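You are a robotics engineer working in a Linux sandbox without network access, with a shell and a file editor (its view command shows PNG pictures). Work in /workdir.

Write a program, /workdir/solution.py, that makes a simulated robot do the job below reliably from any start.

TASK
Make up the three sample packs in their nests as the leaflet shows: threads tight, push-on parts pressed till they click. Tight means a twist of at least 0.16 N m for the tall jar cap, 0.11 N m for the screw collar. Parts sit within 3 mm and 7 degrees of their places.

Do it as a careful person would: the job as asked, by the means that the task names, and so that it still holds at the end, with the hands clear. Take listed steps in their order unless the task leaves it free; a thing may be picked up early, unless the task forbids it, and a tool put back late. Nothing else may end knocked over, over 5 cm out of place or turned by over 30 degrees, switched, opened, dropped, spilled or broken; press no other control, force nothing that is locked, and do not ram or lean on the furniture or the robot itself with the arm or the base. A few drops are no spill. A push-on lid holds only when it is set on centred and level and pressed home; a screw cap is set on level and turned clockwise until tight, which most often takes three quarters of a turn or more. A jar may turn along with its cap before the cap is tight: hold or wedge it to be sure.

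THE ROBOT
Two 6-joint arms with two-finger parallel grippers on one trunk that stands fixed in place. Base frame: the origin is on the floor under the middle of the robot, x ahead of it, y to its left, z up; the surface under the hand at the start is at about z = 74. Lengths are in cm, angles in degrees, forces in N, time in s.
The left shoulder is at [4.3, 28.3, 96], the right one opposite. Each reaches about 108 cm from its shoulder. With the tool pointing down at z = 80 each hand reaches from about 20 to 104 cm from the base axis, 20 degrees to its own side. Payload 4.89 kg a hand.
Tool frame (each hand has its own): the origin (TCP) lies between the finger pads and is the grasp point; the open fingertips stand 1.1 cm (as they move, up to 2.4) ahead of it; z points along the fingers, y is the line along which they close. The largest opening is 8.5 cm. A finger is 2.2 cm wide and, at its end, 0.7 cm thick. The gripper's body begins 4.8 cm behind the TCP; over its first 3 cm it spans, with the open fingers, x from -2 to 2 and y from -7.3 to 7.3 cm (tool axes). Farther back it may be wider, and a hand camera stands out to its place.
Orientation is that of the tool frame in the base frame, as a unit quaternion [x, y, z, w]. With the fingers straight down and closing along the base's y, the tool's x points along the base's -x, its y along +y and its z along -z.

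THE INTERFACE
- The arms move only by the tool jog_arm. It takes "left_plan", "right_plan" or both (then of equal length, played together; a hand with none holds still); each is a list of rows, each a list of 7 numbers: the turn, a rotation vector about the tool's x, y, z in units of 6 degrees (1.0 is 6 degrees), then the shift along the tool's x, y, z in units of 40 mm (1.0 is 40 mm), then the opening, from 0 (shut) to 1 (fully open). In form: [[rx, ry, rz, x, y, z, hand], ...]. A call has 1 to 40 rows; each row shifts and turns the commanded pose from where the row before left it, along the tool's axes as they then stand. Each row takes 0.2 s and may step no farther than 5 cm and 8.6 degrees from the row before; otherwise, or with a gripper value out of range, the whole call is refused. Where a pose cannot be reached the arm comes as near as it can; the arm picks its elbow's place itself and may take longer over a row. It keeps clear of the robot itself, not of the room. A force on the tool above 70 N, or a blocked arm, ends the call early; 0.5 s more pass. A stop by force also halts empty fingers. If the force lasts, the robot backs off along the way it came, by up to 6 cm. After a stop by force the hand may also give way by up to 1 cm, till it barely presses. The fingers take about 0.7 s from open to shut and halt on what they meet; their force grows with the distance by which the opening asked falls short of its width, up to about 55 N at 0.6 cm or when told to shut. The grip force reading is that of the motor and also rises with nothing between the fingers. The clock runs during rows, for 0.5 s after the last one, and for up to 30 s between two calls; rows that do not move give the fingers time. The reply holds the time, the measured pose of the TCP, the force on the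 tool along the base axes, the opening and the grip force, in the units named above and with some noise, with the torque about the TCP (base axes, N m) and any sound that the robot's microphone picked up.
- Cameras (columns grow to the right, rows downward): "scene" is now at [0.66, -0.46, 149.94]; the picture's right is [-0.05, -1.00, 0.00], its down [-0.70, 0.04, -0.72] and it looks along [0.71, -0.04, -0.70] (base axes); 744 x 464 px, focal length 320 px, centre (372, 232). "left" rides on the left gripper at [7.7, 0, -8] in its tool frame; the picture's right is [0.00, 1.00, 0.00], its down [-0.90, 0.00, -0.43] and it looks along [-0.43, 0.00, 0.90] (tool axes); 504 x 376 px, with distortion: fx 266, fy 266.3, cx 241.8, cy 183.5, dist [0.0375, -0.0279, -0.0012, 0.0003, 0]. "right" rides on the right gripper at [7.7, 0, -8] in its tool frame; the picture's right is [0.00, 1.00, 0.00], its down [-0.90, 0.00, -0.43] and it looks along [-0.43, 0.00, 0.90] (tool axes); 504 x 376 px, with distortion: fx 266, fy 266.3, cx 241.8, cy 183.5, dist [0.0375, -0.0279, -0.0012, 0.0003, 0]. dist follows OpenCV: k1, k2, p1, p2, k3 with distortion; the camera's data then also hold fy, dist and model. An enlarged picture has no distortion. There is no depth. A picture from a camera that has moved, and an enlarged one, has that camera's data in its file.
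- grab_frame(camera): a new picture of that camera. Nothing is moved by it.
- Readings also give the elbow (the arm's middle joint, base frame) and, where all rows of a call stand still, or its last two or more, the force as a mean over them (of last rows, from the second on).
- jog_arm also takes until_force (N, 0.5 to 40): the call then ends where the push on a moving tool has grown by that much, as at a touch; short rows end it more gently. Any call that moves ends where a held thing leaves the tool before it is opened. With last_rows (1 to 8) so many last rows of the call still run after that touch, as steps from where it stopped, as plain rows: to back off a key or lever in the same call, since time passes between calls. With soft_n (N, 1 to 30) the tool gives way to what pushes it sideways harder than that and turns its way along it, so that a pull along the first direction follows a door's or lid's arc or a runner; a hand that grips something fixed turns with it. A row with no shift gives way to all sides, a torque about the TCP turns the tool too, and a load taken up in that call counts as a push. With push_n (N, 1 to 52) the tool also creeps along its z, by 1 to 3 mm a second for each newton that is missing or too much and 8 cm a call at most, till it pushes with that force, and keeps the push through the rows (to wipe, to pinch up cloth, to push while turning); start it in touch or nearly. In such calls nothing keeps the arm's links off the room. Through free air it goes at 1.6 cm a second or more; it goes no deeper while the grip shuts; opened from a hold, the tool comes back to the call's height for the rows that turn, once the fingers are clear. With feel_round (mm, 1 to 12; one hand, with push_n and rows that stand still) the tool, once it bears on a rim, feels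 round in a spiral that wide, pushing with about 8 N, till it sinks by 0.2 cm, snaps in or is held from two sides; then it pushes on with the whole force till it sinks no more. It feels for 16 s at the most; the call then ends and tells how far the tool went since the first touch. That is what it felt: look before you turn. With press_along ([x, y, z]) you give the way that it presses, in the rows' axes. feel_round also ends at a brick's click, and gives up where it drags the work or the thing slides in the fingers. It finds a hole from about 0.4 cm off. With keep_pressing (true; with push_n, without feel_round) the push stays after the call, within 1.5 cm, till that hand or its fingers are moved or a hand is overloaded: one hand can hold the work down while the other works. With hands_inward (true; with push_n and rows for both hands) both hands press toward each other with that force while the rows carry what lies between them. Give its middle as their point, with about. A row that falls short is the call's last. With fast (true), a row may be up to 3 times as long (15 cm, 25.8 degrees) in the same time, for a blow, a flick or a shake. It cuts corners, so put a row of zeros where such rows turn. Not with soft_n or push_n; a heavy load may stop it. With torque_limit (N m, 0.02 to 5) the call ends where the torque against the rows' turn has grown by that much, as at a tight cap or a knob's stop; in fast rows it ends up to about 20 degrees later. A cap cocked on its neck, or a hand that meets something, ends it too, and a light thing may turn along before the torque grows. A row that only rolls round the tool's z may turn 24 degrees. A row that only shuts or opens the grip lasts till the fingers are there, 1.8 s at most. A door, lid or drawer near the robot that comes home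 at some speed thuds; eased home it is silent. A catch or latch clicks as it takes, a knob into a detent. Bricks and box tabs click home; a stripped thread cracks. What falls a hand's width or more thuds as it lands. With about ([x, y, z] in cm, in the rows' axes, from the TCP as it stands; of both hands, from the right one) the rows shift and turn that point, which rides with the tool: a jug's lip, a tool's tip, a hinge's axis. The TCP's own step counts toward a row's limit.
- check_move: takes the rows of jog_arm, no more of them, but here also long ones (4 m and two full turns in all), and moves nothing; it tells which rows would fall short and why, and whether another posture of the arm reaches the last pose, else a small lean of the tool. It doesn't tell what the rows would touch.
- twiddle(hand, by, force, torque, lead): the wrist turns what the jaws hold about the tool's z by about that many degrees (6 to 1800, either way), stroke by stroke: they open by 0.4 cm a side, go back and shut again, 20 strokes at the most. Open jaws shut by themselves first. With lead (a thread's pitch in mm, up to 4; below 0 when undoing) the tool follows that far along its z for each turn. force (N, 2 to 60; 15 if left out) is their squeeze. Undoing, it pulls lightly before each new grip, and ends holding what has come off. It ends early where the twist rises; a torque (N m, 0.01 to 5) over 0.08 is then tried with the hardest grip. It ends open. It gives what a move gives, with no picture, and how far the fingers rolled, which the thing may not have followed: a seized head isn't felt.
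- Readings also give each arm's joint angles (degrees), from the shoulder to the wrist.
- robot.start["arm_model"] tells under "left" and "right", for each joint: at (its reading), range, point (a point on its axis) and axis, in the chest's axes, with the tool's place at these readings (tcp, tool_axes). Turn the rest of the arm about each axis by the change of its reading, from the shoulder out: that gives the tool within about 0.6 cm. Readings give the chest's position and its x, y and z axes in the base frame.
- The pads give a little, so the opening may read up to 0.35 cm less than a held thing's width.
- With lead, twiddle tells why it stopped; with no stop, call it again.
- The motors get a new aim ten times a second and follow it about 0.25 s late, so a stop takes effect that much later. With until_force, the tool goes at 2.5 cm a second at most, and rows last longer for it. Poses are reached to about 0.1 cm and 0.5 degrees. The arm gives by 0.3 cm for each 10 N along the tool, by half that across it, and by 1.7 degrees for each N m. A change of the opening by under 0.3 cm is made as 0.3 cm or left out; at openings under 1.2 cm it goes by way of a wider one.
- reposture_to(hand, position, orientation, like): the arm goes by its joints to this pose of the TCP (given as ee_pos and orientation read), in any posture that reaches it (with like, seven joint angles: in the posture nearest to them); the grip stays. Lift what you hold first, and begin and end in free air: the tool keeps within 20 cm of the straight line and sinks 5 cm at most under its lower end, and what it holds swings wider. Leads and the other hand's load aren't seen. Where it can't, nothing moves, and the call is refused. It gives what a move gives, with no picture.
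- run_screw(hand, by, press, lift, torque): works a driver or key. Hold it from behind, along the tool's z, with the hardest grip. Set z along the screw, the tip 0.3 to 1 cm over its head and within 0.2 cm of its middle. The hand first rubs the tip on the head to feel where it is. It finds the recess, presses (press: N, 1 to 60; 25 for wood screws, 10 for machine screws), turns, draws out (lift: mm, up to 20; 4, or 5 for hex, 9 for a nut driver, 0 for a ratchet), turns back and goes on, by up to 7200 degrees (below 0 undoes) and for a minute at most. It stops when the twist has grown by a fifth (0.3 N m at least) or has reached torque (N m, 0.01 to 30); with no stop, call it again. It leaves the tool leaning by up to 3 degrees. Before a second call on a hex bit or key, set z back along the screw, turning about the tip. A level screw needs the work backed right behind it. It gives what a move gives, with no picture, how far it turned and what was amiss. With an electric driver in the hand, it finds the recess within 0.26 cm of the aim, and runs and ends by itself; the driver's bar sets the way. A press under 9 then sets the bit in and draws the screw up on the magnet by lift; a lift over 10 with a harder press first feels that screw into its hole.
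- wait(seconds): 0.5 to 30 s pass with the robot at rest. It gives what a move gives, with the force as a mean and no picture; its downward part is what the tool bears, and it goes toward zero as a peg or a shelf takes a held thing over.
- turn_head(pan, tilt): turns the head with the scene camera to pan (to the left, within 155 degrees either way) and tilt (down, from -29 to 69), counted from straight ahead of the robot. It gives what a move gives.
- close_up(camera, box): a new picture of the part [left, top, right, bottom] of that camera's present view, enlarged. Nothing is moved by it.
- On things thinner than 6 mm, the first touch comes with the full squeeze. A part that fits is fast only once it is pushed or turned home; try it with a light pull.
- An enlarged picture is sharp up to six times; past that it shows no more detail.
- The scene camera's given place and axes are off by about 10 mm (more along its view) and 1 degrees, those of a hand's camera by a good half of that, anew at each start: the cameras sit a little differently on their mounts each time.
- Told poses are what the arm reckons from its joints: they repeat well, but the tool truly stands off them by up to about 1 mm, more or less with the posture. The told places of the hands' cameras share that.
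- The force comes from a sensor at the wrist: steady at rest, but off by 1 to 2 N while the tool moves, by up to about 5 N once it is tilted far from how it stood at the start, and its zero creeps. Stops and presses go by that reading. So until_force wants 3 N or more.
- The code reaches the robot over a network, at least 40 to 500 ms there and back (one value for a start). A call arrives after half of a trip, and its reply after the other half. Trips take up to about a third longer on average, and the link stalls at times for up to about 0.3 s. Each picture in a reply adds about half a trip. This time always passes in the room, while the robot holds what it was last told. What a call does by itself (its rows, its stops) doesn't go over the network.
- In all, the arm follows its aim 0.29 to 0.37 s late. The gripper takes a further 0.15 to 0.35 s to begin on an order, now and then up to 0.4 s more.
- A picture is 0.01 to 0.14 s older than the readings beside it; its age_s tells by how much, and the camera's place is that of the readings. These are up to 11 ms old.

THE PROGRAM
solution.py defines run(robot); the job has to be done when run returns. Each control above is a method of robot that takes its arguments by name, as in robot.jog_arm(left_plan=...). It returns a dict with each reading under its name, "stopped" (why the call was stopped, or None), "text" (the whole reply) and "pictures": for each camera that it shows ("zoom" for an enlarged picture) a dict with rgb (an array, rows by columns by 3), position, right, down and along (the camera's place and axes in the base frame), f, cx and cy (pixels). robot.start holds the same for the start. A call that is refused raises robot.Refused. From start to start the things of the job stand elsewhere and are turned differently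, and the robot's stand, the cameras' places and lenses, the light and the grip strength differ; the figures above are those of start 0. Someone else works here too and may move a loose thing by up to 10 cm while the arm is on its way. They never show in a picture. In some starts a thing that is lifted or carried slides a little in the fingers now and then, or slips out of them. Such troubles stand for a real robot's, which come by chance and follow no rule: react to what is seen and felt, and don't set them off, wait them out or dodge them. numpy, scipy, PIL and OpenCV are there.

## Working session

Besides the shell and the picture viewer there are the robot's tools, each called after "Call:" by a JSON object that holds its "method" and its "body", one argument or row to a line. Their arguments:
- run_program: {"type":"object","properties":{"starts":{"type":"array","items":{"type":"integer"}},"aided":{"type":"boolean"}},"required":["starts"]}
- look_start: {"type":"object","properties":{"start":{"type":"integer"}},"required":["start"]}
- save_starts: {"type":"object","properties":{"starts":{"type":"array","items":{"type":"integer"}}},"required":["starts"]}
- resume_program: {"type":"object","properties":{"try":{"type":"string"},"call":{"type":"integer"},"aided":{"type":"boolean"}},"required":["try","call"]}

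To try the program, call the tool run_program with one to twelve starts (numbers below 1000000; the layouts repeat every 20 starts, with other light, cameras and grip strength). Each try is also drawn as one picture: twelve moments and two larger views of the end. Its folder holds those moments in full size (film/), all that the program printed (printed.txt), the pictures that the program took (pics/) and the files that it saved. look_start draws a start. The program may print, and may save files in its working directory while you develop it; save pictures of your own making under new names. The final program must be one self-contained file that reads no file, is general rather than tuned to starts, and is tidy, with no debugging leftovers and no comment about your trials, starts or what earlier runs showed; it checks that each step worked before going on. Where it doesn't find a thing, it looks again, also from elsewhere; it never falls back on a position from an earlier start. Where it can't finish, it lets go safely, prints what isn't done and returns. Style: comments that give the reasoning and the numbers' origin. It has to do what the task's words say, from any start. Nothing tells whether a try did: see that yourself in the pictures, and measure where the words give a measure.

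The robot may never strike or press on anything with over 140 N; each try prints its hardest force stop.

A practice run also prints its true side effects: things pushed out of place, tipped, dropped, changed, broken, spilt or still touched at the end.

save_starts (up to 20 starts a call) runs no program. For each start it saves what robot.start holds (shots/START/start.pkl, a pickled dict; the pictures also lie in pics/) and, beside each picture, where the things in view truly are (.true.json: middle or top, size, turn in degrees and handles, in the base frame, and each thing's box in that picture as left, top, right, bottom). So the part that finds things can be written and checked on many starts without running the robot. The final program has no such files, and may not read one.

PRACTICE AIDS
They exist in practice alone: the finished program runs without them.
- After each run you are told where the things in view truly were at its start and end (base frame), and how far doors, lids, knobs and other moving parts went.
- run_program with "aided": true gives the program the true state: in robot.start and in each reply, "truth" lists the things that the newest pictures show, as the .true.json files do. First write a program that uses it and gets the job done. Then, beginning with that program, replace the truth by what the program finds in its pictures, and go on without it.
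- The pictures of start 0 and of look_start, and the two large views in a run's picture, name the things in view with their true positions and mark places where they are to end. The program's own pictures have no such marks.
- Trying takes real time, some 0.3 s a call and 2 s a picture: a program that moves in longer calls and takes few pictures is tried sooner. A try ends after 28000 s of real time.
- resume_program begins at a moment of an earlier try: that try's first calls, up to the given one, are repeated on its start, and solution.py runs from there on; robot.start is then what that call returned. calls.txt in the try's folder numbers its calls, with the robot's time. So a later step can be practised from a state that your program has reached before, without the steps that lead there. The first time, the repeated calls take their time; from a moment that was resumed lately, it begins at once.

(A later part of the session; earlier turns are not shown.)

View /tmp/a.png

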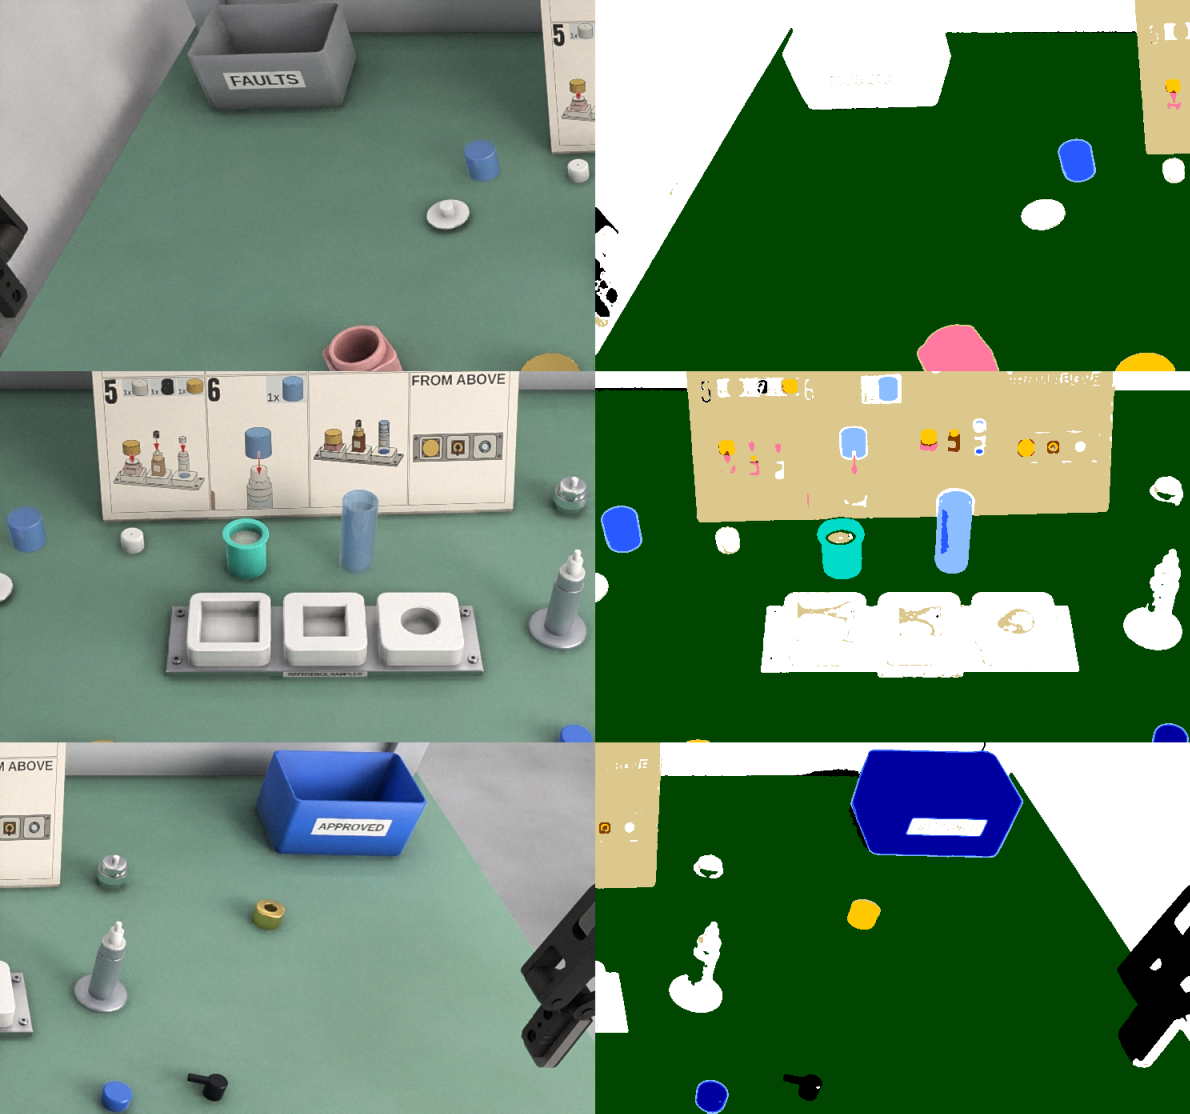

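```bash
cd /workdir; wc -l src/*.py; cat src/e_bench.py
```

```text
   234 src/a_geom.py
   245 src/b_parts.py
   296 src/c_view.py
   207 src/d_arm.py
   272 src/e_bench.py
   674 src/f_job.py
  1928 total


# ---------------------------------------------------------------------------
# The bench: where things are, and where the hands may go
# ---------------------------------------------------------------------------


class Bench:
    # Maps cover x from 0 to 140 and y from -90 to 90, with x down the rows.
    CELL, CORNER, CELLS = 0.25, np.array([0.0, -90.0]), (560, 720)

    def __init__(self):
        self.parts = leaflet_parts()
        self.fixture = Thing("fixture", Fixture(), PALE, ("sky", "black"))
        self.leaflet = Thing("leaflet", Board(), ("paper",), ("white",))
        self.stand = Thing("dip tube stand", FULL_STAND, PALE, ("sky",))
        self.dip_pump = next(part for part in self.parts if part.shape is DIP_PUMP)
        self.held = None
        self.mat = np.zeros(self.CELLS, np.uint8)
        self.ground = np.zeros(self.CELLS, np.float32)

    def cells(self, points):
        return (points[..., 1::-1] - self.CORNER[::-1]) / self.CELL

    def at(self, chart, points):
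        column, row = np.moveaxis(np.int32(self.cells(points) + 0.5), -1, 0)
        return chart[np.clip(row, 0, self.CELLS[0] - 1), np.clip(column, 0, self.CELLS[1] - 1)]

    def seat(self, part):
        """The part's pose once it is fitted."""
        return self.fixture.frame @ shift(y=part.nest * Fixture.PITCH, z=Fixture.FLOOR + part.seat)

    def pack(self, part):
        return [other for other in self.parts if other.fitted and other.nest == part.nest and other is not part]

    def hung(self, thing):
        return thing is self.dip_pump and self.stand.shape is FULL_STAND

    def placed(self):
        """Everything whose place on the bench is known."""
        things = [self.fixture, self.leaflet, self.stand, *self.parts]
        return [thing for thing in things if thing.frame is not None and thing is not self.held]

    def over_fixture(self, spot):
        return (abs(apply(inverse(self.fixture.frame), spot)[:2]) < (4.6, 14.5)).all()

    def on_fixture(self, thing):
        """Whether a part was let go at its place, or has been seen there."""
        return bool(thing in self.parts and thing.frame is not None and self.off_seat(thing)[0] < 1.5
                    and tilt(thing.frame) < COCKED and thing.frame[2, 3] > TABLE + 0.7)

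    def off_seat(self, part):
        """How far the part's middle is beside and above its place, its tilt, and its turn if that matters."""
        error = inverse(self.seat(part)) @ part.frame
        x, y, z = apply(error, part.shape.middle) - part.shape.middle
        return np.hypot(x, y), z, tilt(error), abs(yaw(error)) if part.label or part.period else 0

    def caught(self, part):
        """Whether a part is down on its seat, where it only has to be turned or pressed."""
        beside, above, slant, _ = self.off_seat(part)
        stays = part.clicks or part.twist or part.shape is BARREL
        return bool(stays) and beside < 0.4 and abs(above) < part.short + 0.35 and slant < 8

    def sits(self, part):
        """The task allows 3 mm and 7 degrees; the limits here leave room for the camera's error.

        A part that is down at its height is centred by its seat, so the sideways limit is only coarse.
        """
        beside, above, slant, turn = self.off_seat(part)
        fast = part.home or not (part.clicks or part.twist)
        return fast and beside < 0.45 and abs(above) < 0.27 and slant < 4.5 and turn < 4

    def read_layout(self, view):
        """Finds the fixture, the leaflet and the free mat in a view of the whole bench."""
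        for thing in (self.fixture, self.leaflet):
            found = view.candidates(thing, [shift(z=TABLE) @ spin(z=a) for a in range(-40, 41, 2)])
            frame, score = max(found, key=lambda entry: entry[1], default=(None, 0))
            thing.frame = frame if score > 0.45 else None
        if self.fixture.frame is None:
            raise Trouble("the fixture is not in sight")
        rows, columns = np.indices(self.CELLS)
        pixels = view.project(np.dstack([rows * self.CELL, columns * self.CELL + self.CORNER[1], 0 * rows + TABLE]))
        mat = np.uint8(view.pick(view.showing(("mat",)), pixels))
        count, patches, stats, _ = cv2.connectedComponentsWithStats(mat)
        paint(self.mat, np.argwhere(patches == 1 + stats[1:, cv2.CC_STAT_AREA].argmax())[:, ::-1], 1)
        # What hides the mat's rear part over more than a part's width is a bin (7.5 cm high),
        # unless it is the leaflet.
        other = self.mat & ~mat & (rows * self.CELL > self.fixture.frame[0, 3])
        for thing in (self.fixture, self.leaflet):
            if thing.frame is not None:
                other &= ~view.pick(view.outline(thing.shape.slices(thing.frame), 2.0), pixels)
        bins = cv2.morphologyEx(np.uint8(other), cv2.MORPH_OPEN, np.ones((20, 36), np.uint8))
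        self.ground = np.float32(grow(bins, 1 / self.CELL)) * (TABLE + 8)
        # A partition rises 40 cm behind the mat's middle, and the room's wall 74 cm to its left. An
        # error in the camera's height moves the mat's edges by up to 4 cm, but its middle by only 1.5 cm.
        x, y = (np.nonzero(self.mat.any(axis))[0][[0, -1]].mean() for axis in (1, 0))
        self.ground[int(x + (40 - 1.5) / self.CELL):] = self.ground[:, int(y + (74 - 1.5) / self.CELL):] = 200

    def loose(self):
        return [thing for thing in (self.stand, *self.parts)
                if not (thing is self.held or self.hung(thing) or self.on_fixture(thing))]

    def mask(self, view, wanted):
        """Blinds a view to the packs, and to fixture and leaflet where pale: pale parts look the same."""
        for thing in self.placed():
            if thing not in self.loose() and not self.hung(thing) and thing is not wanted:
                pale = view.showing(PALE) if thing in (self.fixture, self.leaflet) else 1
                view.blind |= view.outline(thing.shape.slices(thing.frame), 0.6) & pale
        return view

    def observe(self, views, wanted=None):
        """Updates the places of the loose things on the mat; returns those that were seen."""
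        found = []
        for view in views:
            self.mask(view, wanted)
            for thing in self.loose():
                for frame, score in view.candidates(thing, thing.rests()):
                    found.append((score + self.likelihood(thing, frame, view, thing is wanted), thing, frame, view))
        seen = []
        for score, thing, frame, view in sorted(found, key=lambda entry: -entry[0]):
            # A label or the pod's cream looks like a small white part; the better match has it.
            beyond = view.eye + 1.5 * (apply(frame, [thing.shape.middle]) - view.eye)
            taken = any(other.shape.hides(other.frame, beyond, view.eye)[0] for other in seen)
            if score > 0.42 and thing not in seen and not taken:
                thing.frame = frame
                seen.append(thing)
        if self.hung(self.dip_pump) and self.stand in seen:
            self.dip_pump.frame = self.stand.frame @ HUNG
            seen.append(self.dip_pump)
        return seen

    def neighbours(self, part):
        return [thing for thing in self.placed() if thing not in (part, self.leaflet)
                and apart(thing.frame, part.frame) < thing.shape.size + 10]

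    @staticmethod
    def triangulate(views, part, frame):
        """Shifts a pose to where the rays through the part's best silhouettes meet."""
        middle = apply(frame, part.shape.middle)
        rays = [apply(view.match(part, frame, 2.5)[0], part.shape.middle) - view.eye for view in views]
        across = [np.eye(3) - np.outer(ray, ray) / (ray @ ray) for ray in rays]
        pull = sum(plane @ (view.eye - middle) for plane, view in zip(across, views))
        return shift(*np.linalg.solve(sum(across) + 0.003 * np.eye(3), pull)) @ frame

    def observe_fallen(self, views, part):
        """Fits the likeliest ways that a part may lie to close views, and keeps the best; False if none fits."""
        middle, behind, tried, fits = apply(part.frame, part.shape.middle), self.neighbours(part), [], []
        if self.over_fixture(middle):
            # On a rim or a block it may have come to rest at any tilt.
            turns = [np.eye(3), *Rotation.random(500 if part.period else 150, random_state=0).as_matrix()]
            frames = [self.triangulate(views, part, pose(turn, middle) @ shift(*-part.shape.middle)) for turn in turns]
        else:
            frames = [views[0].match(part, shift(*middle[:2]) @ rest, 2)[0] for rest in part.rests()]
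        for frame in sorted(frames, key=lambda frame: -sum(view.match(part, frame, 0.3)[1] for view in views)):
            axes = [0, 2] if part.period == 360 else [2]
            if len(tried) == 10 or any((frame * other)[:3, axes].sum(0).min() > 0.95 for other in tried):
                continue
            tried.append(frame)
            for doubt in (1, 0.3):
                spread = doubt * np.array([0.3, 0.3, 0.3, 7, 7, 7])
                frame = measure(views, part.shape, frame, spread, behind=behind, tries=2000)[0]
            # Each edge that shows counts for a pose, each that is missing against it: an open end has more.
            edges = [view.edges_of(part.shape, frame, behind, faint=True) for view in views]
            fits.append((sum((view.support(*e) - 0.45).sum() for view, e in zip(views, edges) if len(e[0])), frame))
        evidence, frame = max(fits, key=lambda entry: entry[0])
        if evidence < 10 * len(views) or views[0].match(part, frame, 0)[1] < 0.5:
            return False
        part.frame = frame
        if tilt(frame) < 8 and abs(frame[2, 3] - TABLE) < 0.3:
            x, y, _ = apply(frame, part.shape.middle)
            part.frame, part.upset = shift(x, y, TABLE) @ spin(z=yaw(frame)), False
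        return True

    def likelihood(self, thing, frame, view, wanted):
        """What to add to a match's score for where it puts the thing."""
        spot = apply(frame, thing.shape.middle)
        if not self.at(self.mat, spot) or self.at(self.ground, spot):
            return -1
        if self.leaflet.frame is not None:
            # The leaflet's own drawings show the same parts.
            board = view.outline(self.leaflet.shape.slices(self.leaflet.frame), 0)
            if view.pick(board, view.project([*spot[:2], TABLE])):
                return -1
        if thing.frame is None:
            return 0
        way = np.linalg.norm((spot - apply(thing.frame, thing.shape.middle))[:2])
        if way < 2.5 and not thing.upset:
            return 0.1
        # Someone may have moved it by 10 cm; what fell may have rolled anywhere.
        return -1 if way > 13 and not thing.upset else 0 if wanted else -0.3

    def heights(self, without=()):
        """The height of whatever stands on each cell of the bench."""
        chart = np.zeros(self.CELLS, np.float32)
        pieces = [piece for thing in self.placed() if thing not in without
                  for piece in thing.shape.slices(thing.frame)]
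        for piece in sorted(pieces, key=lambda piece: piece[:, 2].max()):
            paint(chart, self.cells(piece), float(piece[:, 2].max()))
        return np.maximum(chart, self.ground)

    def climb(self, chart, points, room):
        """How far each set of points has to rise to pass 1.2 cm over all that lies within `room` cm."""
        below = np.maximum(self.at(grow(chart, room / self.CELL), points), TABLE)
        return np.maximum((below + 1.2 - points[..., 2]).max(1), 0)

    def crowding(self, arm, frames, gaps, without=(), lift=0.0):
        """A cost for each pose of the hand, endless where it is out of reach or touches something.

        With `lift`, the hand also has to reach that far above the pose, and as far as the way there needs.
        Returns the costs and the joint angles.
        """
        frames = np.array(frames)
        joints, reached = arm.solve(frames)
        hands = np.array([hand_points(gap) for gap in np.atleast_1d(gaps)])
        points, chart = arm.outside(frames, joints, hands), self.heights(without)
        # The other hand is parked opposite; with their cameras two hands take up 25 cm.
        reached &= np.linalg.norm(frames[:, :2, 3] - arm.parking[:2, 3] * [1, -1], axis=1) > 25
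        if lift:
            lifts = np.maximum(self.climb(self.heights(), points, 3.0), lift) + 0.5
            reached &= arm.solve([shift(z=z) @ frame for z, frame in zip(lifts, frames)])[1]
        costs = np.where(reached & (points[..., 2].min(1) > TABLE + 0.15), 0, np.inf)
        for room, cost in ((1.5, 1), (0.9, 3), (0.4, np.inf)):
            near = self.at(grow(chart, room / self.CELL), points) + room / 2 > points[..., 2]
            costs[near.any(1)] += cost
        return costs, joints

    def route(self, arm, goal, points):
        """Poses from where the hand is to `goal`: up, across and down, no higher than it has to be.

        If the straight way leads over the leaflet, one that bows towards the robot is taken.
        """
        start, end = arm.frame, arm.solve([goal])[0][0]
        chart, routes = self.heights(), []
        for bow in (0, 8, 16, 24):
            # Steps of 1.5 cm or 2.7 degrees; every third pose makes one row.
            count = 3 * int(max((apart(start, goal) + 2 * bow) / 4.5, abs(end - arm.joints)[3:].max() / 8.1) + 1)
            share = np.linspace(0, 1, count + 1)[:, None]
            frames = arm.forward(arm.joints + share * (end - arm.joints))[0]
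            frames[:, :3, 3] = start[:3, 3] + share * (goal - start)[:3, 3] - 4 * share * (1 - share) * [bow, 0, 0]
            frames[0], frames[-1] = start, goal
            z = frames[:, 2, 3] + self.climb(chart, arm.outside(frames, arm.solve(frames)[0], points), 2.0)
            z = (z - 1.0 * abs(np.arange(count + 1)[:, None] - np.arange(count + 1))).max(1)
            frames[:, 2, 3] = np.minimum(np.maximum.accumulate(z), np.maximum.accumulate(z[::-1])[::-1])
            if arm.solve(frames[1:])[1].all():
                hump = max(z.max() - max(start[2, 3], goal[2, 3], TABLE + 18), 0)
                routes.append((3 * hump + bow, frames))
                if hump < 1:
                    break
        if not routes:
            raise Trouble(f"no clear way for the {arm.side} arm")
        frames = min(routes, key=lambda entry: entry[0])[1]
        # The arm lags its aim; a row of rest keeps it from cutting the corners.
        return [frames[0]] * 2 + list(frames[::3]) + [frames[-1], goal]

    def room(self, part):
        """For each cell, how far it is to the mat's edge or to anything but this part."""
        free = np.uint8(self.heights([part]) == 0) & self.mat
        return cv2.distanceTransform(free, cv2.DIST_L2, 3) * self.CELL

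    def free_spots(self, part, arms, count):
        """Places on the mat along a part's way that these arms reach with ease and where a hand has room."""
        spots = np.array([(x, y, TABLE) for x in range(36, 90, 3) for y in range(-60, 61, 3)], float)
        costs = 8 * np.maximum(10 - self.at(self.room(part), spots), 0)
        for end in (part.frame, self.seat(part)):
            costs += np.linalg.norm((spots - end[:3, 3])[:, :2], axis=1) / 2
        for arm in arms:
            costs += 4 * np.maximum(abs(np.linalg.norm((spots - arm.hinges[0])[:, :2], axis=1) - 62) - 12, 0)
        chosen = []
        for _ in range(count):
            chosen.append(spots[costs.argmin()])
            costs[np.linalg.norm(spots - chosen[-1], axis=1) < 8] = np.inf
        return chosen
```

```bash
cd /workdir; sed -n 1,330p src/f_job.py
```

```text
# ---------------------------------------------------------------------------
# The job
# ---------------------------------------------------------------------------


@dataclass
class Plan:
    """How a part is taken, and where it goes: to its seat if `final`, else to a better spot on the mat."""

    arm: Arm
    grip: np.ndarray
    width: float
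    opening: float
    goal: np.ndarray
    final: bool


class Job:
    def __init__(self, robot):
        self.robot, self.readings, self.bench = robot, dict(robot.start), Bench()
        self.arms = [Arm(robot, self.readings, side) for side in ("left", "right")]
        self.active = None
        self.scene_error = np.eye(4)

    # ----- moving about

    def travel(self, arm, goal, opening=None):
        """Takes the hand to a pose, clear of all that is known; the other arm makes room first."""
        if self.active not in (None, arm):
            self.park()
        self.active = arm
        opening = arm.opening if opening is None else opening
        points = [hand_points(float(arm.read("finger_gap"))), hand_points(opening)]
        if arm.load:
            points[1] = apply(arm.hold, arm.load.shape.points[::3])
        route = self.bench.route(arm, goal, np.vstack(points))
        if opening != arm.opening and arm.miss(route[0]) > 1.5:
            # The fingers keep still until they are up among nothing.
            arm.move(route[:1], step=2.5)
        arm.opening = opening
        arm.move(route)

    def park(self):
        if self.active:
            self.travel(self.active, self.active.parking, OPEN)
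            self.active = None

    def aim(self, arm, target, turns, angle, distances):
        """Brings the hand's camera to look at a point, `angle` off the vertical.

        `turns` are the sides to look from (0 is the robot's); turns and distances come best first.
        """
        frames, costs = [], []
        chart = self.bench.heights([thing for thing in self.bench.placed() if apart(thing.frame, shift(*target)) < 3])
        for (i, turn), (j, distance), lean in product(enumerate(turns), enumerate(distances), (0, 10, 20)):
            # Leaning the fingers away from the robot gains reach.
            frame = spin(y=-lean) @ spin(z=turn) @ DOWN
            ray = apply(spin(z=turn) @ spin(y=-angle), (0, 0, -1))
            camera, sight = frame @ arm.mount, target - np.arange(4, distance)[:, None] * ray
            if camera[:3, 2] @ ray > np.cos(np.radians(27)) and (self.bench.at(chart, sight) < sight[:, 2]).all():
                frames.append(shift(*target - distance * ray - camera[:3, 3]) @ frame)
                costs.append(2 * i + j + lean / 8)
        if not frames:
            return False
        costs = costs + 10 * self.bench.crowding(arm, frames, OPEN, lift=1.0)[0]
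        if costs.min() >= 30:
            return False
        self.travel(arm, frames[costs.argmin()], OPEN)
        return True

    def arms_for(self, spot):
        """Both arms, first the one whose shoulder is nearer."""
        return sorted(self.arms, key=lambda arm: np.linalg.norm((spot - arm.hinges[0])[:2]))

    # ----- finding things

    def scene_views(self):
        """The whole bench from the head, and six enlargements that overlap by more than a part."""
        lens = self.robot.grab_frame(camera="scene")["pictures"]["scene"]
        pictures = [lens]
        for x, y in product((50, 86), (42, 0, -42)):
            corners = np.array(list(product((x - 21, x + 21), (y - 25, y + 25), (TABLE, TABLE + 8))))
            pictures.append(enlarge(self.robot, "scene", lens, camera_frame(lens), corners))
        return pictures

    def read_scene(self, pictures, layout=False):
        whole, *enlarged = pictures
        view = View(whole, self.scene_error @ camera_frame(whole))
        if layout:
            self.bench.read_layout(view)
        self.bench.observe([View(picture, self.scene_error @ camera_frame(picture), view.mat) for picture in enlarged])

    def survey(self):
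        """Takes the hands out of the head's view and reads the bench, if need be with the head turned otherwise."""
        for arm in self.arms:
            arm.move([shift(z=(arm.parking - arm.frame)[2, 3]) @ arm.frame, arm.parking])
        for pan, head_tilt in ((0, 48), (10, 42), (-10, 54)):
            try:
                self.park()
                self.readings.update(self.robot.turn_head(pan=pan, tilt=head_tilt))
                self.read_bench()
                return
            except Trouble as trouble:
                print(f"looking again: {trouble}")
        raise Trouble("the fixture was not found")

    def read_bench(self):
        """Finds everything from the head, then puts all three cameras right on the fixture."""
        pictures = self.scene_views()
        self.read_scene(pictures, layout=True)
        from_head = self.bench.fixture.frame
        for arm in self.arms[::-1]:
            self.calibrate(arm)
        # The head camera's error of a degree shifts the whole bench by some 2 cm.
        fixture = self.bench.fixture.frame
        self.scene_error = shift(*(fixture - from_head)[:2, 3])
        for thing in self.bench.placed():
            thing.frame = None
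        self.read_scene(pictures, layout=True)
        self.bench.fixture.frame = fixture

    def calibrate(self, arm):
        """Finds how the camera truly sits on the hand, and the fixture's pose, from views all round it."""
        fixture, views, poses = self.bench.fixture, [], []
        points, tangents = fixture.shape.lines
        # Nine unknowns: the camera's shift and turn on its mount, the fixture's x, y and yaw.
        values, spread = np.zeros(9), np.array([0.6] * 6 + [3.0] * 3)

        def placed(values):
            return fixture.frame @ shift(*values[6:8]) @ spin(z=values[8])

        def camera(view):
            return lambda values: inverse(placed(values)) @ view.frame @ nudge(values[:6])

        def misses(values):
            pixels = [view.project(points, camera(view)(values)) - view.project(apply(frame, points))
                      for view, frame in zip(views, poses)]
            return np.r_[np.ravel(pixels), 10 * values / spread]

        for turn, distance in ((0, 30), (-40, 26), (-80, 22), (0, 20), (40, 26), (80, 22)):
            middle = apply(placed(values), (0, 0, Fixture.TOP))
            if not self.aim(arm, middle, [turn, 0.8 * turn], 25, [distance, distance + 3]):
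                continue
            view = arm.look(middle, 12)
            # Each view starts from where those before it put the fixture; the first, from its silhouette.
            frame = view.frame @ inverse(camera(view)(values))
            if not views:
                for changes in ([shift(z=z / 2) for z in range(-5, 6)], [spin(z=a) for a in range(-4, 5)]):
                    frame = max((view.match(fixture, frame @ c, 5) for c in changes), key=lambda entry: entry[1])[0]
            for doubt in (0.2, 0.5, 1.0):
                found = measure([view], fixture.shape, frame, doubt * np.array([1, 1, 1, 0.7, 0.7, 1.5]), tries=4000)[0]
                found, share = measure([view], fixture.shape, found, [0.1, 0.1, 0.2, 0.7, 0.7, 0.5])
                # A true fit bears out over 0.8 of the edges, a false one up to 0.65.
                if share > 0.72:
                    views.append(view)
                    poses.append(found)
                    values = least_squares(misses, values).x
                    break
        if len(views) < 3:
            raise Trouble(f"the {arm.side} camera does not make out the fixture")
        seen = [view.sees(apply(frame, points)) for view, frame in zip(views, poses)]
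        sights = [(view, points[s], tangents[s], camera(view)) for view, s in zip(views, seen)]
        values, share = fit_edges(sights, values, spread, [4, 3, 2, 2])
        if share < 0.5:
            raise Trouble(f"the views of the {arm.side} camera do not agree")
        arm.mount, fixture.frame = arm.mount @ nudge(values[:6]), placed(values)

    def look_round(self, spot, part):
        """Looks down on the mat round a spot, wide enough for a part moved by 10 cm."""
        arm = self.arms_for(spot)[0]
        if not any(self.aim(arm, spot, [0, 30, -30, 60, -60], angle, [26, 30, 22]) for angle in (20, 40, 55)):
            return False
        view = arm.look(spot, 16)
        sought = self.bench.stand if self.bench.hung(part) else part
        if part not in self.bench.observe([view], sought):
            return False
        if part.upset and sought is part:
            return self.study(arm, part)
        part.frame, share = self.remeasure(view, part, part.frame, 0.2, 8)
        # An empty stand's own edges bear out up to 0.7 of the pump's.
        return share > (0.55 if sought is part else 0.77)

    def study(self, arm, part):
        """Settles how a fallen part lies, from close views down on it and onto both its ends."""
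        views, middle = [], apply(part.frame, part.shape.middle)
        along = wrap(yaw(part.frame) + 90, 180) if 45 < tilt(part.frame) < 135 else 70
        for turn, angle in ((0, 5), (along, 40), (wrap(along + 180), 40)):
            if self.aim(arm, middle, turn + np.array([0, 20, -20, 40, -40, 60, -60]), angle, [20, 23, 26]):
                view = arm.look(middle, part.shape.size + 2)
                views.append(view if self.bench.over_fixture(middle) else self.bench.mask(view, part))
                if len(views) == 1:
                    part.frame = views[0].match(part, part.frame, 4)[0]
                    middle = apply(part.frame, part.shape.middle)
        return bool(views) and self.bench.observe_fallen(views, part)

    def look_at_seat(self, part):
        """Measures a part that was let go on or over its pack; False if it is not there."""
        seat = self.bench.seat(part)
        nearer, turned = self.arms_for(seat[:3, 3])[0], spin(z=yaw(inverse(seat) @ part.frame))
        # The barrel's wall dims the piston too much; that is looked at down the bore.
        angle, distances = (0, [20, 22, 24]) if part.shape is PISTON else (38, [17, 19, 22, 25])
        for arm, turns in ((self.active or nearer, [0, 15, -15]), (nearer, [50, -50, 30, -30])):
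            if not self.aim(arm, apply(seat, part.shape.middle), yaw(seat) + np.array(turns), angle, distances):
                continue
            frames = [seat @ turned @ shift(z=height) for height in (0, part.short, part.entry)]
            view = arm.look([apply(frame, part.shape.points) for frame in frames], 0.7)
            # The wider search is for a cocked part. Chance edges bear out up to 0.67 of a pose off the seat.
            for way, start in product((0.1, 0.4), frames):
                frame, share = self.remeasure(view, part, start, way, 20 * way)
                needed = 0.6 if way == 0.1 and start is frames[0] else 0.75
                if share > needed and (not part.upset or view.shows(part, frame)):
                    front = view.label(part) if part.label else 0
                    part.frame, part.front_known = frame @ spin(z=front or 0), front is not None
                    return True
        return False

    def remeasure(self, view, part, frame, way, turn):
        """A part's pose from its edges, given about how far off and turned `frame` may be."""
        bench, lying = self.bench, tilt(frame) > 10
        spread = [way, way, 0.07, 0, 0, turn if part.period or lying else 0]
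        behind = [bench.stand] if bench.hung(part) else []
        if bench.on_fixture(part):
            spread[2:5], behind = way * np.array([1.5, 15, 15]), [bench.fixture, *bench.pack(part)]
        elif lying:
            spread[2:5], behind = (0.1, 3, 3), bench.neighbours(part)
        return measure([view], part.shape, frame, spread, behind=behind)

    def confirm(self, arm, part):
        """Measures the part once more from where the hand is; returns the view if it shows the part."""
        view = arm.look(apply(part.frame, part.shape.points), 1.0)
        frame, share = self.remeasure(view, part, part.frame, 0.15, 3)
        if share < 0.5:
            return None
        part.frame = frame
        return view

    def find(self, part):
        """Looks where the part was, then over the whole bench from the head, at its pack, and patch by patch."""
        def look_there():
            return part.frame is not None and self.look_round(apply(part.frame, part.shape.middle), part)

        def forget():
            part.frame, part.upset = None, True
            if bench.hung(part):
                bench.stand.frame = None

        bench, part.front_known = self.bench, False
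        if bench.on_fixture(part):
            if self.look_at_seat(part):
                return
            part.upset = True
        if part.upset and part.frame is not None:
            below = shift(*apply(part.frame, part.shape.middle)[:2], TABLE)
            if part is bench.dip_pump and bench.stand.frame is not None and apart(below, bench.stand.frame) < 3:
                # It may have dropped back into its stand.
                bench.stand.shape, part.frame = FULL_STAND, bench.stand.frame @ HUNG
                if look_there():
                    part.upset = False
                    return
                bench.stand.shape = STAND
            part.frame = below
        if look_there():
            return
        forget()
        self.park()
        self.read_scene(self.scene_views())
        if look_there():
            return
        part.frame = bench.seat(part) @ shift(z=part.entry)
        if not bench.hung(part) and self.study(self.arms_for(part.frame[:3, 3])[0], part):
            return
        for y, x in product((12, 38, -12, -38), (45, 66, 87)):
            forget()
            if self.look_round(np.array([x, y, TABLE]), part):
                return
        forget()
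        raise Trouble(f"the {part.name} is nowhere to be seen")

    def find_front(self, arm, part):
        """Looks at a container from side after side until its label shows, and turns its frame to it."""
        def look_from(side):
            target = apply(part.frame, (0, 0, np.mean(part.label[:2])))
            turns = yaw(part.frame) + side + np.array([0, 15, -15, 30, -30])
            view = self.aim(arm, target, turns, 38, [17, 19, 22, 25]) and self.confirm(arm, part)
            if view:
                return view.label(part)
            unseen.append(side)
            return None

        part.frame, unseen = part.frame @ spin(z=-90 * round(yaw(part.frame) / 90)), []
        for side in (0, 90, -90, 180):
            front = look_from(side)
            if front is not None:
                # Seen at a slant, a label that bends round a part shows only one of its ends.
                closer = look_from(front) if abs(wrap(front - side)) > 50 and not part.period else None
                front = front if closer is None else closer
                break
        else:
            # It is taken to be on a side that the arm could not get round to; the nest will show.
            front = unseen[-1] if unseen else 0
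        part.frame, part.front_known = part.frame @ spin(z=front), True

    # ----- taking and setting down

    def plan(self, part):
        """Prefers a grip that also seats the part; else finds a stop on the mat that brings it nearer to that."""
        bench, arms = self.bench, self.arms_for(part.frame[:3, 3])
        middle = apply(part.frame, part.shape.middle)
        under = bench.at(grow(bench.heights([part]), 1 / bench.CELL), middle)
        part.floor = np.clip(under, TABLE, middle[2])
        seats = [bench.seat(part) @ spin(z=turn) for turn in range(0, 1 if part.label or part.period else 360, 15)]
        stops = [(part.righting_grips, range(0, 360, 30)), (part.shifting_grips, (-30, 0, 30))]
        # Righting takes a hand that leans low, so a part that lies in a tight place is first taken out of it.
        if 45 < tilt(part.frame) < 135 and bench.at(bench.room(part), middle) < 7:
            stops.reverse()
        for find_grips, turns in [(part.seating_grips, ()), *stops]:
            grips = find_grips()
            for arm in arms if grips else ():
                spots = bench.free_spots(part, [arm, self.arms_for(seats[0][:3, 3])[0]], 2)
                places = [shift(*spot) @ spin(z=turn) for spot in spots for turn in turns] or seats
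                plan = self.best_plan(part, arm, grips, places, final=not turns)
                if plan:
                    return plan
        return None

    def best_plan(self, part, arm, grips, places, final):
        def slant(frames):
            return np.array([180 - tilt(frame) for frame in frames])
```

```bash
cd /workdir; sed -n 330,680p src/f_job.py
```

```text
            return np.array([180 - tilt(frame) for frame in frames])

        # What bears the part is no obstacle: the grip is chosen to clear that.
        bench, pack = self.bench, self.bench.pack(part)
        support = [bench.stand] if bench.hung(part) else pack if apart(part.frame, bench.seat(part)) < 2 else []
        picks, widths = np.array([part.frame @ grip.tool for grip in grips]), np.array([grip.width for grip in grips])
        # 0.8 cm of play on each side, or half that where the part stands close to others.
        for play in (1.6, 0.8):
            openings = np.minimum(widths + play, OPEN)
            costs, joints = bench.crowding(arm, picks, openings, [part, *support], lift=4.0)
            costs += (slant(picks) / 25 + 8 * abs(picks[:, 2, 1]) + [grip.cost for grip in grips]
                      + abs(joints - arm.joints)[:, 5] / 300)
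            pairs = [(i, place @ grips[i].lie) for i in np.argsort(costs)[:30] if costs[i] < np.inf for place in places]
            if not pairs:
                continue
            chosen = [i for i, _ in pairs]
            puts = [shift(z=part.short * final) @ goal @ grips[i].tool for i, goal in pairs]
            lift = part.entry - part.short + 2 if final else 4.0
            totals, ends = bench.crowding(arm, puts, np.minimum(widths[chosen] + 1, OPEN), [part, *pack * final], lift)
            totals += costs[chosen] + slant(puts) / 25 + abs(ends - joints[chosen])[:, 5] / 200
            # The camera sees most from the robot's side, and the arm has most room there.
            totals += abs(ends[:, 5]) / 300
            if totals.min() < np.inf:
                i, goal = pairs[totals.argmin()]
                return Plan(arm, grips[i].tool, widths[i], openings[i], goal, final)
        return None

    def take(self, arm, part, plan):
        """Measures the part once more from just above, then lowers the fingers round it and shuts them."""
        def over(height):
            return shift(z=height) @ part.frame @ plan.grip

        top = apply(part.frame, part.shape.points)[:, 2].max()
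        clear = top + 1.0 - apply(over(0), hand_points(plan.opening))[:, 2].min()
        self.travel(arm, over(clear), plan.opening)
        if not self.confirm(arm, part):
            raise Trouble(f"the {part.name} is not where it was")
        arm.move([over(clear - 0.5)], step=1.0)
        if arm.follow([over(0)], step=0.45, until_force=8) and arm.miss(over(0)) > 0.3:
            part.upset = True
            raise Trouble(f"the fingers met something beside the {part.name}")
        arm.trim(over(0))
        # Shutting pushes the part to the middle between the pads.
        hold = inverse(arm.frame) @ part.frame
        hold[1, 3] -= (hold @ plan.grip)[1, 3]
        arm.jaws(0)
        # The pads give: the opening reads up to 0.35 cm under the width.
        if not -0.45 < arm.read("finger_gap") - plan.width < 0.25:
            part.upset = True
            raise Trouble(f"the fingers did not shut on the {part.name}")
        arm.load, arm.hold, arm.width, self.bench.held = part, hold, arm.read("finger_gap"), part
        if self.bench.hung(part):
            self.bench.stand.shape = STAND

    def check_hold(self, arm, view):
        """Measures the part in the fingers; it may have slid along them or swung between them."""
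        part, tool = arm.load, arm.frame
        turn = 1.0 if part.period else 0
        slid, share = measure([view], part.shape, tool @ arm.hold, [0.06, 0.03, 0.25, 0, 0.3, turn], tool)
        swung, better = measure([view], part.shape, tool @ arm.hold, [0.2, 0.03, 0.4, 0, 7, turn], tool)
        # A small part shows its tilt only to some 2 degrees, so a swing has to fit clearly better.
        if better > share + 0.15:
            slid, share = swung, better
        # A true fit bears out some 0.7 of the edges or more, a false one under 0.5.
        if share > 0.55:
            arm.hold = inverse(tool) @ slid
        return share > 0.55

    def release(self, arm):
        """Opens just enough to come free, and draws the fingers up past the part's top."""
        part = arm.load
        part.frame, arm.load, self.bench.held = arm.frame @ arm.hold, None, None
        gap = float(arm.read("finger_gap"))
        heights = apply(part.frame, part.shape.points)[:, 2] - apply(arm.frame, hand_points(gap))[:, 2].min()
        across = abs(apply(arm.hold, part.shape.points)[heights > 0.4, 1])
        arm.jaws(max(2 * across.max(initial=0) + 0.7, gap + 1.0))
        arm.move([shift(z=max(heights.max(), 0) + 1.0) @ arm.frame], step=1.5)

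    def set_down(self, arm, goal):
        part = arm.load
        self.travel(arm, shift(z=2) @ goal @ inverse(arm.hold))
        self.check_hold(arm, arm.look(apply(arm.frame @ arm.hold, part.shape.points), 1.0))
        arm.move([shift(z=1.2) @ goal @ inverse(arm.hold)], step=1.0)
        self.lower(arm)
        part.upset = tilt(goal) > 5

    def lower(self, arm):
        """Lowers the load, or else the fingertips, until they touch, and lets go."""
        way = apply(arm.frame, hand_points(arm.width))[:, 2].min() - TABLE
        arm.follow([shift(z=-way) @ arm.frame], step=0.25, until_force=4)
        self.release(arm)

    # ----- fitting

    def line_up(self, arm, goal):
        """Measures the held part and its seat in one picture, so that the arm's own errors cancel."""
        part, bench = arm.load, self.bench
        mouth = apply(goal, (0, 0, part.entry))
        rim = mouth + 2.5 * np.array([(1, 1, 0), (1, -1, 0), (-1, 1, 0), (-1, -1, 0), (0, 0, -1.2)])
        view = arm.look(np.vstack([apply(arm.frame @ arm.hold, part.shape.points), rim]), 0.7)
        if not self.check_hold(arm, view):
            raise Trouble(f"the {part.name} has shifted too far in the fingers")
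        part.frame = arm.frame @ arm.hold
        below = Group([bench.fixture] if part.label else bench.pack(part), mouth)
        moved, share = measure([view], below, np.eye(4), [0.08, 0.08, 0.03, 0, 0, 0], behind=[part])
        if share < 0.4:
            raise Trouble(f"the seat for the {part.name} is not as it should be")
        return shift(*(bench.seat(part) - goal)[:3, 3] + moved[:3, 3] * [1, 1, 0]) @ goal

    def insert(self, arm, goal):
        """Lowers the part until it meets resistance; True if that is where it should be."""
        part = arm.load

        def tool(height):
            return shift(z=height) @ goal @ inverse(arm.hold)

        def left():
            return (arm.frame @ arm.hold)[2, 3] - goal[2, 3] - part.short

        arm.move([tool(part.entry + 0.5)], step=1.0)
        arm.trim(tool(part.entry + 0.5))
        # A chamfer that guides the part adds some newtons of drag, so a stop is tried again harder.
        for force in (5, 12):
            arm.follow([tool(part.short - 0.35)], step=0.25, until_force=force)
            if left() < 0.33 or arm.clicked:
                return True
        arm.rest(3, push_n=10, feel_round=3)
        arm.follow([shift(z=-max(left(), 0) - 0.3) @ arm.frame], step=0.25, until_force=8)
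        return left() < 0.33

    def press(self, arm):
        """Pushes, harder each time, until the part clicks; push fits take up to 45 N. Returns the last force."""
        felt = 0.0
        for force in (20, 35, 50):
            if not arm.clicked:
                arm.rest(8, push_n=force)
                felt = arm.read("force")[2]
        # The push leaves the arm's aim 0.5 mm deeper for each newton; most of that is taken back.
        arm.jog([[0, 0, 0, 0, 0, -0.042 * felt / 4]])
        return felt

    def touch(self, arm, part):
        """Sets the shut fingertips down on the middle of a part; returns the pose that they came from."""
        x, y, _ = apply(part.frame, part.shape.middle)
        top = shift(x, y, apply(part.frame, part.shape.points)[:, 2].max() + 0.8 + tip(0))
        frames = [top @ spin(z=turn) @ DOWN for turn in (0, 30, -30, 60, -60, 90, -90)]
        costs = self.bench.crowding(arm, frames, 0, [part, *self.bench.pack(part)], lift=1.0)[0]
        if costs.min() == np.inf:
            raise Trouble(f"the hand cannot get at the {part.name}")
        above = frames[costs.argmin()]
        self.travel(arm, above, 0)
        arm.trim(above)
        arm.follow([shift(z=-1.6) @ above], step=0.25, until_force=4)
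        return above

    def press_top(self, arm, part):
        """Presses a part home with the fingertips, where it slid in the grip or was let go early."""
        arm.clicked = False
        above = self.touch(arm, part)
        # What bears the whole 50 N without a sound had gone home before.
        part.home = self.press(arm) > 45 or arm.clicked
        arm.move([above], step=1.0)

    def drag(self, arm, part):
        """Draws a part that no grip can take 4 cm into the open; the pads hold better than the mat."""
        outline, room = apply(part.frame, part.shape.points), np.minimum(self.bench.room(part), 4)
        above, part.upset = self.touch(arm, part), True
        ways = [apply(spin(z=turn), (4, 0, 0)) for turn in range(0, 360, 15)]
        gains = [self.bench.at(room, np.vstack([outline + way / 2, outline + way])).mean() for way in ways]
        # The hand has to get up and away again from where it ends.
        way = ways[np.argmax(gains * arm.solve([shift(*way[:2], 6) @ above for way in ways])[1])]
        arm.follow([shift(*way) @ arm.frame], step=0.3, push_n=3)
        part.frame = shift(*way) @ part.frame
        arm.move([shift(*way) @ above], step=0.5)

    def roll_range(self, arm, lowest):
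        """How far the hand can roll back and ahead from a pose over a pack, in degrees clockwise."""
        part, rolls = arm.load, np.arange(-340, 341, 10)
        frames = [lowest @ spin(z=roll) for roll in rolls]
        costs = self.bench.crowding(arm, frames, part.width + 1.0, self.bench.pack(part))[0]
        last = arm.joints[5] - arm.axes[5, 2] * rolls
        blocked = (costs == np.inf) | (last < arm.limits[5, 0]) | (last > arm.limits[5, 1])
        return (max(rolls[blocked & (rolls < 0)], default=-350) + 10,
                min(rolls[blocked & (rolls > 0)], default=350) - 10)

    def screw(self, arm, goal):
        """Turns the held cap clockwise, stroke by stroke, until the wrist feels it tight.

        Each stroke begins with a new, upright grip. The pocket keeps the square container from turning along.
        """
        part, grip = arm.load, arm.load.grip(0)
        lowest = shift(*(arm.frame @ arm.hold)[:2, 3], goal[2, 3]) @ spin(z=yaw(arm.frame @ DOWN)) @ grip
        back, ahead = self.roll_range(arm, lowest)
        roll, turned, drags = 0, 0, []
        # The threads take some two turns; one that takes four has not caught.
        while turned < 1440 and ahead - back > 20:
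            arm.load = None
            arm.jaws(part.width + 1.0)
            # A running thread drags with 0.03 N m over what the sensor reads with the fingers open.
            drags.append(arm.read("wrist_torque")[2] + 0.03)
            count = int((roll - back) / 23) + 1
            arm.jog([[0, 0, (back - roll) / count / 6, 0, 0, 0]] * count + [[0] * 6])
            arm.trim(shift(z=part.short / 2) @ lowest @ spin(z=back))
            arm.jaws(0)
            arm.load, arm.hold, roll, step = part, inverse(grip), back, 3
            while roll + step <= ahead:
                arm.jog([[0, 0, step / 6, 0, 0, 0], [0] * 6], push_n=5)
                roll, turned, twist = roll + step, turned + step, arm.read("wrist_torque")[2]
                rise = twist - np.median(drags)
                # With the drag, this is half as much again as the task asks, and short of the thread's end.
                if rise > 1.3 * part.twist:
                    return True
                # The twist rises over the last 30 degrees, so steps of 20 feel it before the hard stop.
                step = 20 if rise < 0.035 else 3
                drags += [twist] * (step == 20)
        return False

    def assemble(self, arm, goal):
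        """Brings the held part to its seat, fits it and lets go."""
        part, arm.clicked = arm.load, False
        if not self.bench.caught(part):
            part.home = False
            if self.bench.on_fixture(part) and not part.label:
                # A cocked part can wedge on its pack and lift it along, so it is set straight first.
                straight = shift(z=self.bench.off_seat(part)[1]) @ goal @ inverse(arm.hold)
                arm.follow([straight], step=0.5, until_force=10)
            for _ in range(3):
                self.travel(arm, shift(z=part.entry + 1.3) @ goal @ inverse(arm.hold))
                goal = self.line_up(arm, goal)
                if self.insert(arm, goal):
                    break
            else:
                raise Trouble(f"the {part.name} does not go onto its seat")
        elif part.period or part.label:
            arm.trim(arm.frame @ spin(z=yaw(inverse(goal) @ part.frame)))
        if part.twist:
            part.home = self.screw(arm, goal)
        elif part.clicks and not part.home:
            self.press(arm)
            part.home = arm.clicked
        self.release(arm)

    def let_go(self):
        """After a mishap: sets down what is still held, and opens the fingers."""
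        arm = self.active
        if arm is None:
            return
        part, gap = arm.load, float(arm.read("finger_gap"))
        if part and gap < 0.3:
            # It is looked for under the place where it left the fingers.
            part.frame, part.upset, arm.load, self.bench.held = arm.frame @ arm.hold, True, None, None
        elif part:
            if gap < arm.width - 0.4:
                # It was caught again by a thinner place, and may hang as low as from its very top.
                top = apply(arm.hold, part.shape.points)[:, 2].min()
                arm.hold, arm.width = shift(z=tip(gap) - top) @ arm.hold, gap
            lie = part.lying(pose((arm.frame @ arm.hold)[:3, :3]))
            try:
                self.set_down(arm, shift(*self.bench.free_spots(part, [arm], 1)[0]) @ lie)
            except Trouble:
                arm.width = 0.0
                self.lower(arm)
            part.upset = True
        elif arm.opening == 0 and gap > 0.3:
            arm.jaws(gap + 1.5)

    def fit(self, part):
        """Looks at the part and does what is left to do for it, until a look shows it in its place."""
        bench, troubles = self.bench, []
        # An upturned part in a tight place takes five rounds; the same trouble four times over will not mend.
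        for _ in range(16):
            try:
                self.let_go()
                self.find(part)
                arm = self.arms_for(part.frame[:3, 3])[0]
                if part.label and not part.front_known and tilt(part.frame) < 15:
                    self.find_front(arm, part)
                if bench.sits(part):
                    part.frame, part.fitted = bench.seat(part), True
                    return
                if part.clicks and bench.caught(part) and not part.home:
                    self.press_top(arm, part)
                    continue
                plan = self.plan(part)
                if plan is None:
                    self.drag(arm, part)
                    continue
                self.take(plan.arm, part, plan)
                (self.assemble if plan.final else self.set_down)(plan.arm, plan.goal)
            except (Trouble, self.robot.Refused) as trouble:
                print(f"trying again: {trouble}")
                troubles.append(str(trouble))
                if troubles.count(str(trouble)) == 4:
                    return

    def check_barrel(self):
        """The round barrel alone can turn in its pocket while it is worked on.

        So its label is read again at the end, and the finished pack is turned back by its overcap.
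        """
        barrel, overcap = (part for part in self.bench.parts if part.shape in (BARREL, OVERCAP))
        for _ in range(4):
            if not (overcap.fitted and self.look_at_seat(barrel)):
                return
            turn = yaw(inverse(self.bench.seat(barrel)) @ barrel.frame)
            barrel.fitted = abs(turn) < 4
            plan = None if barrel.fitted else self.plan(overcap)
            if plan is None:
                return
            self.take(plan.arm, overcap, plan)
            plan.arm.trim(plan.arm.frame @ spin(z=turn))
            self.release(plan.arm)

    def work(self):
        """Fits the parts in the leaflet's order; a pack that lacks a part gets none of its later ones."""
        self.survey()
        parts = self.bench.parts
        # What fails in the first round may succeed in the second, once the bench is emptier.
        for _, (i, part) in product(range(2), enumerate(parts)):
            if not part.fitted and all(other.fitted for other in parts[:i] if other.nest == part.nest):
                self.fit(part)
        self.check_barrel()

    def withdraw(self):
        """Lets go of whatever is held and takes the hands clear."""
        for _ in range(3):
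            try:
                self.let_go()
                self.park()
                return
            except (Trouble, self.robot.Refused) as trouble:
                print(f"trying again: {trouble}")
                self.active.follow([shift(z=4) @ self.active.frame], step=1.0)


def run(robot):
    job = Job(robot)
    try:
        job.work()
    except (Trouble, robot.Refused) as trouble:
        print(f"stopped: {trouble}")
    finally:
        job.withdraw()
        missing = [part.name for part in job.bench.parts if not part.fitted]
        print("not done: " + ", ".join(missing) if missing else "all three packs are made up")
```

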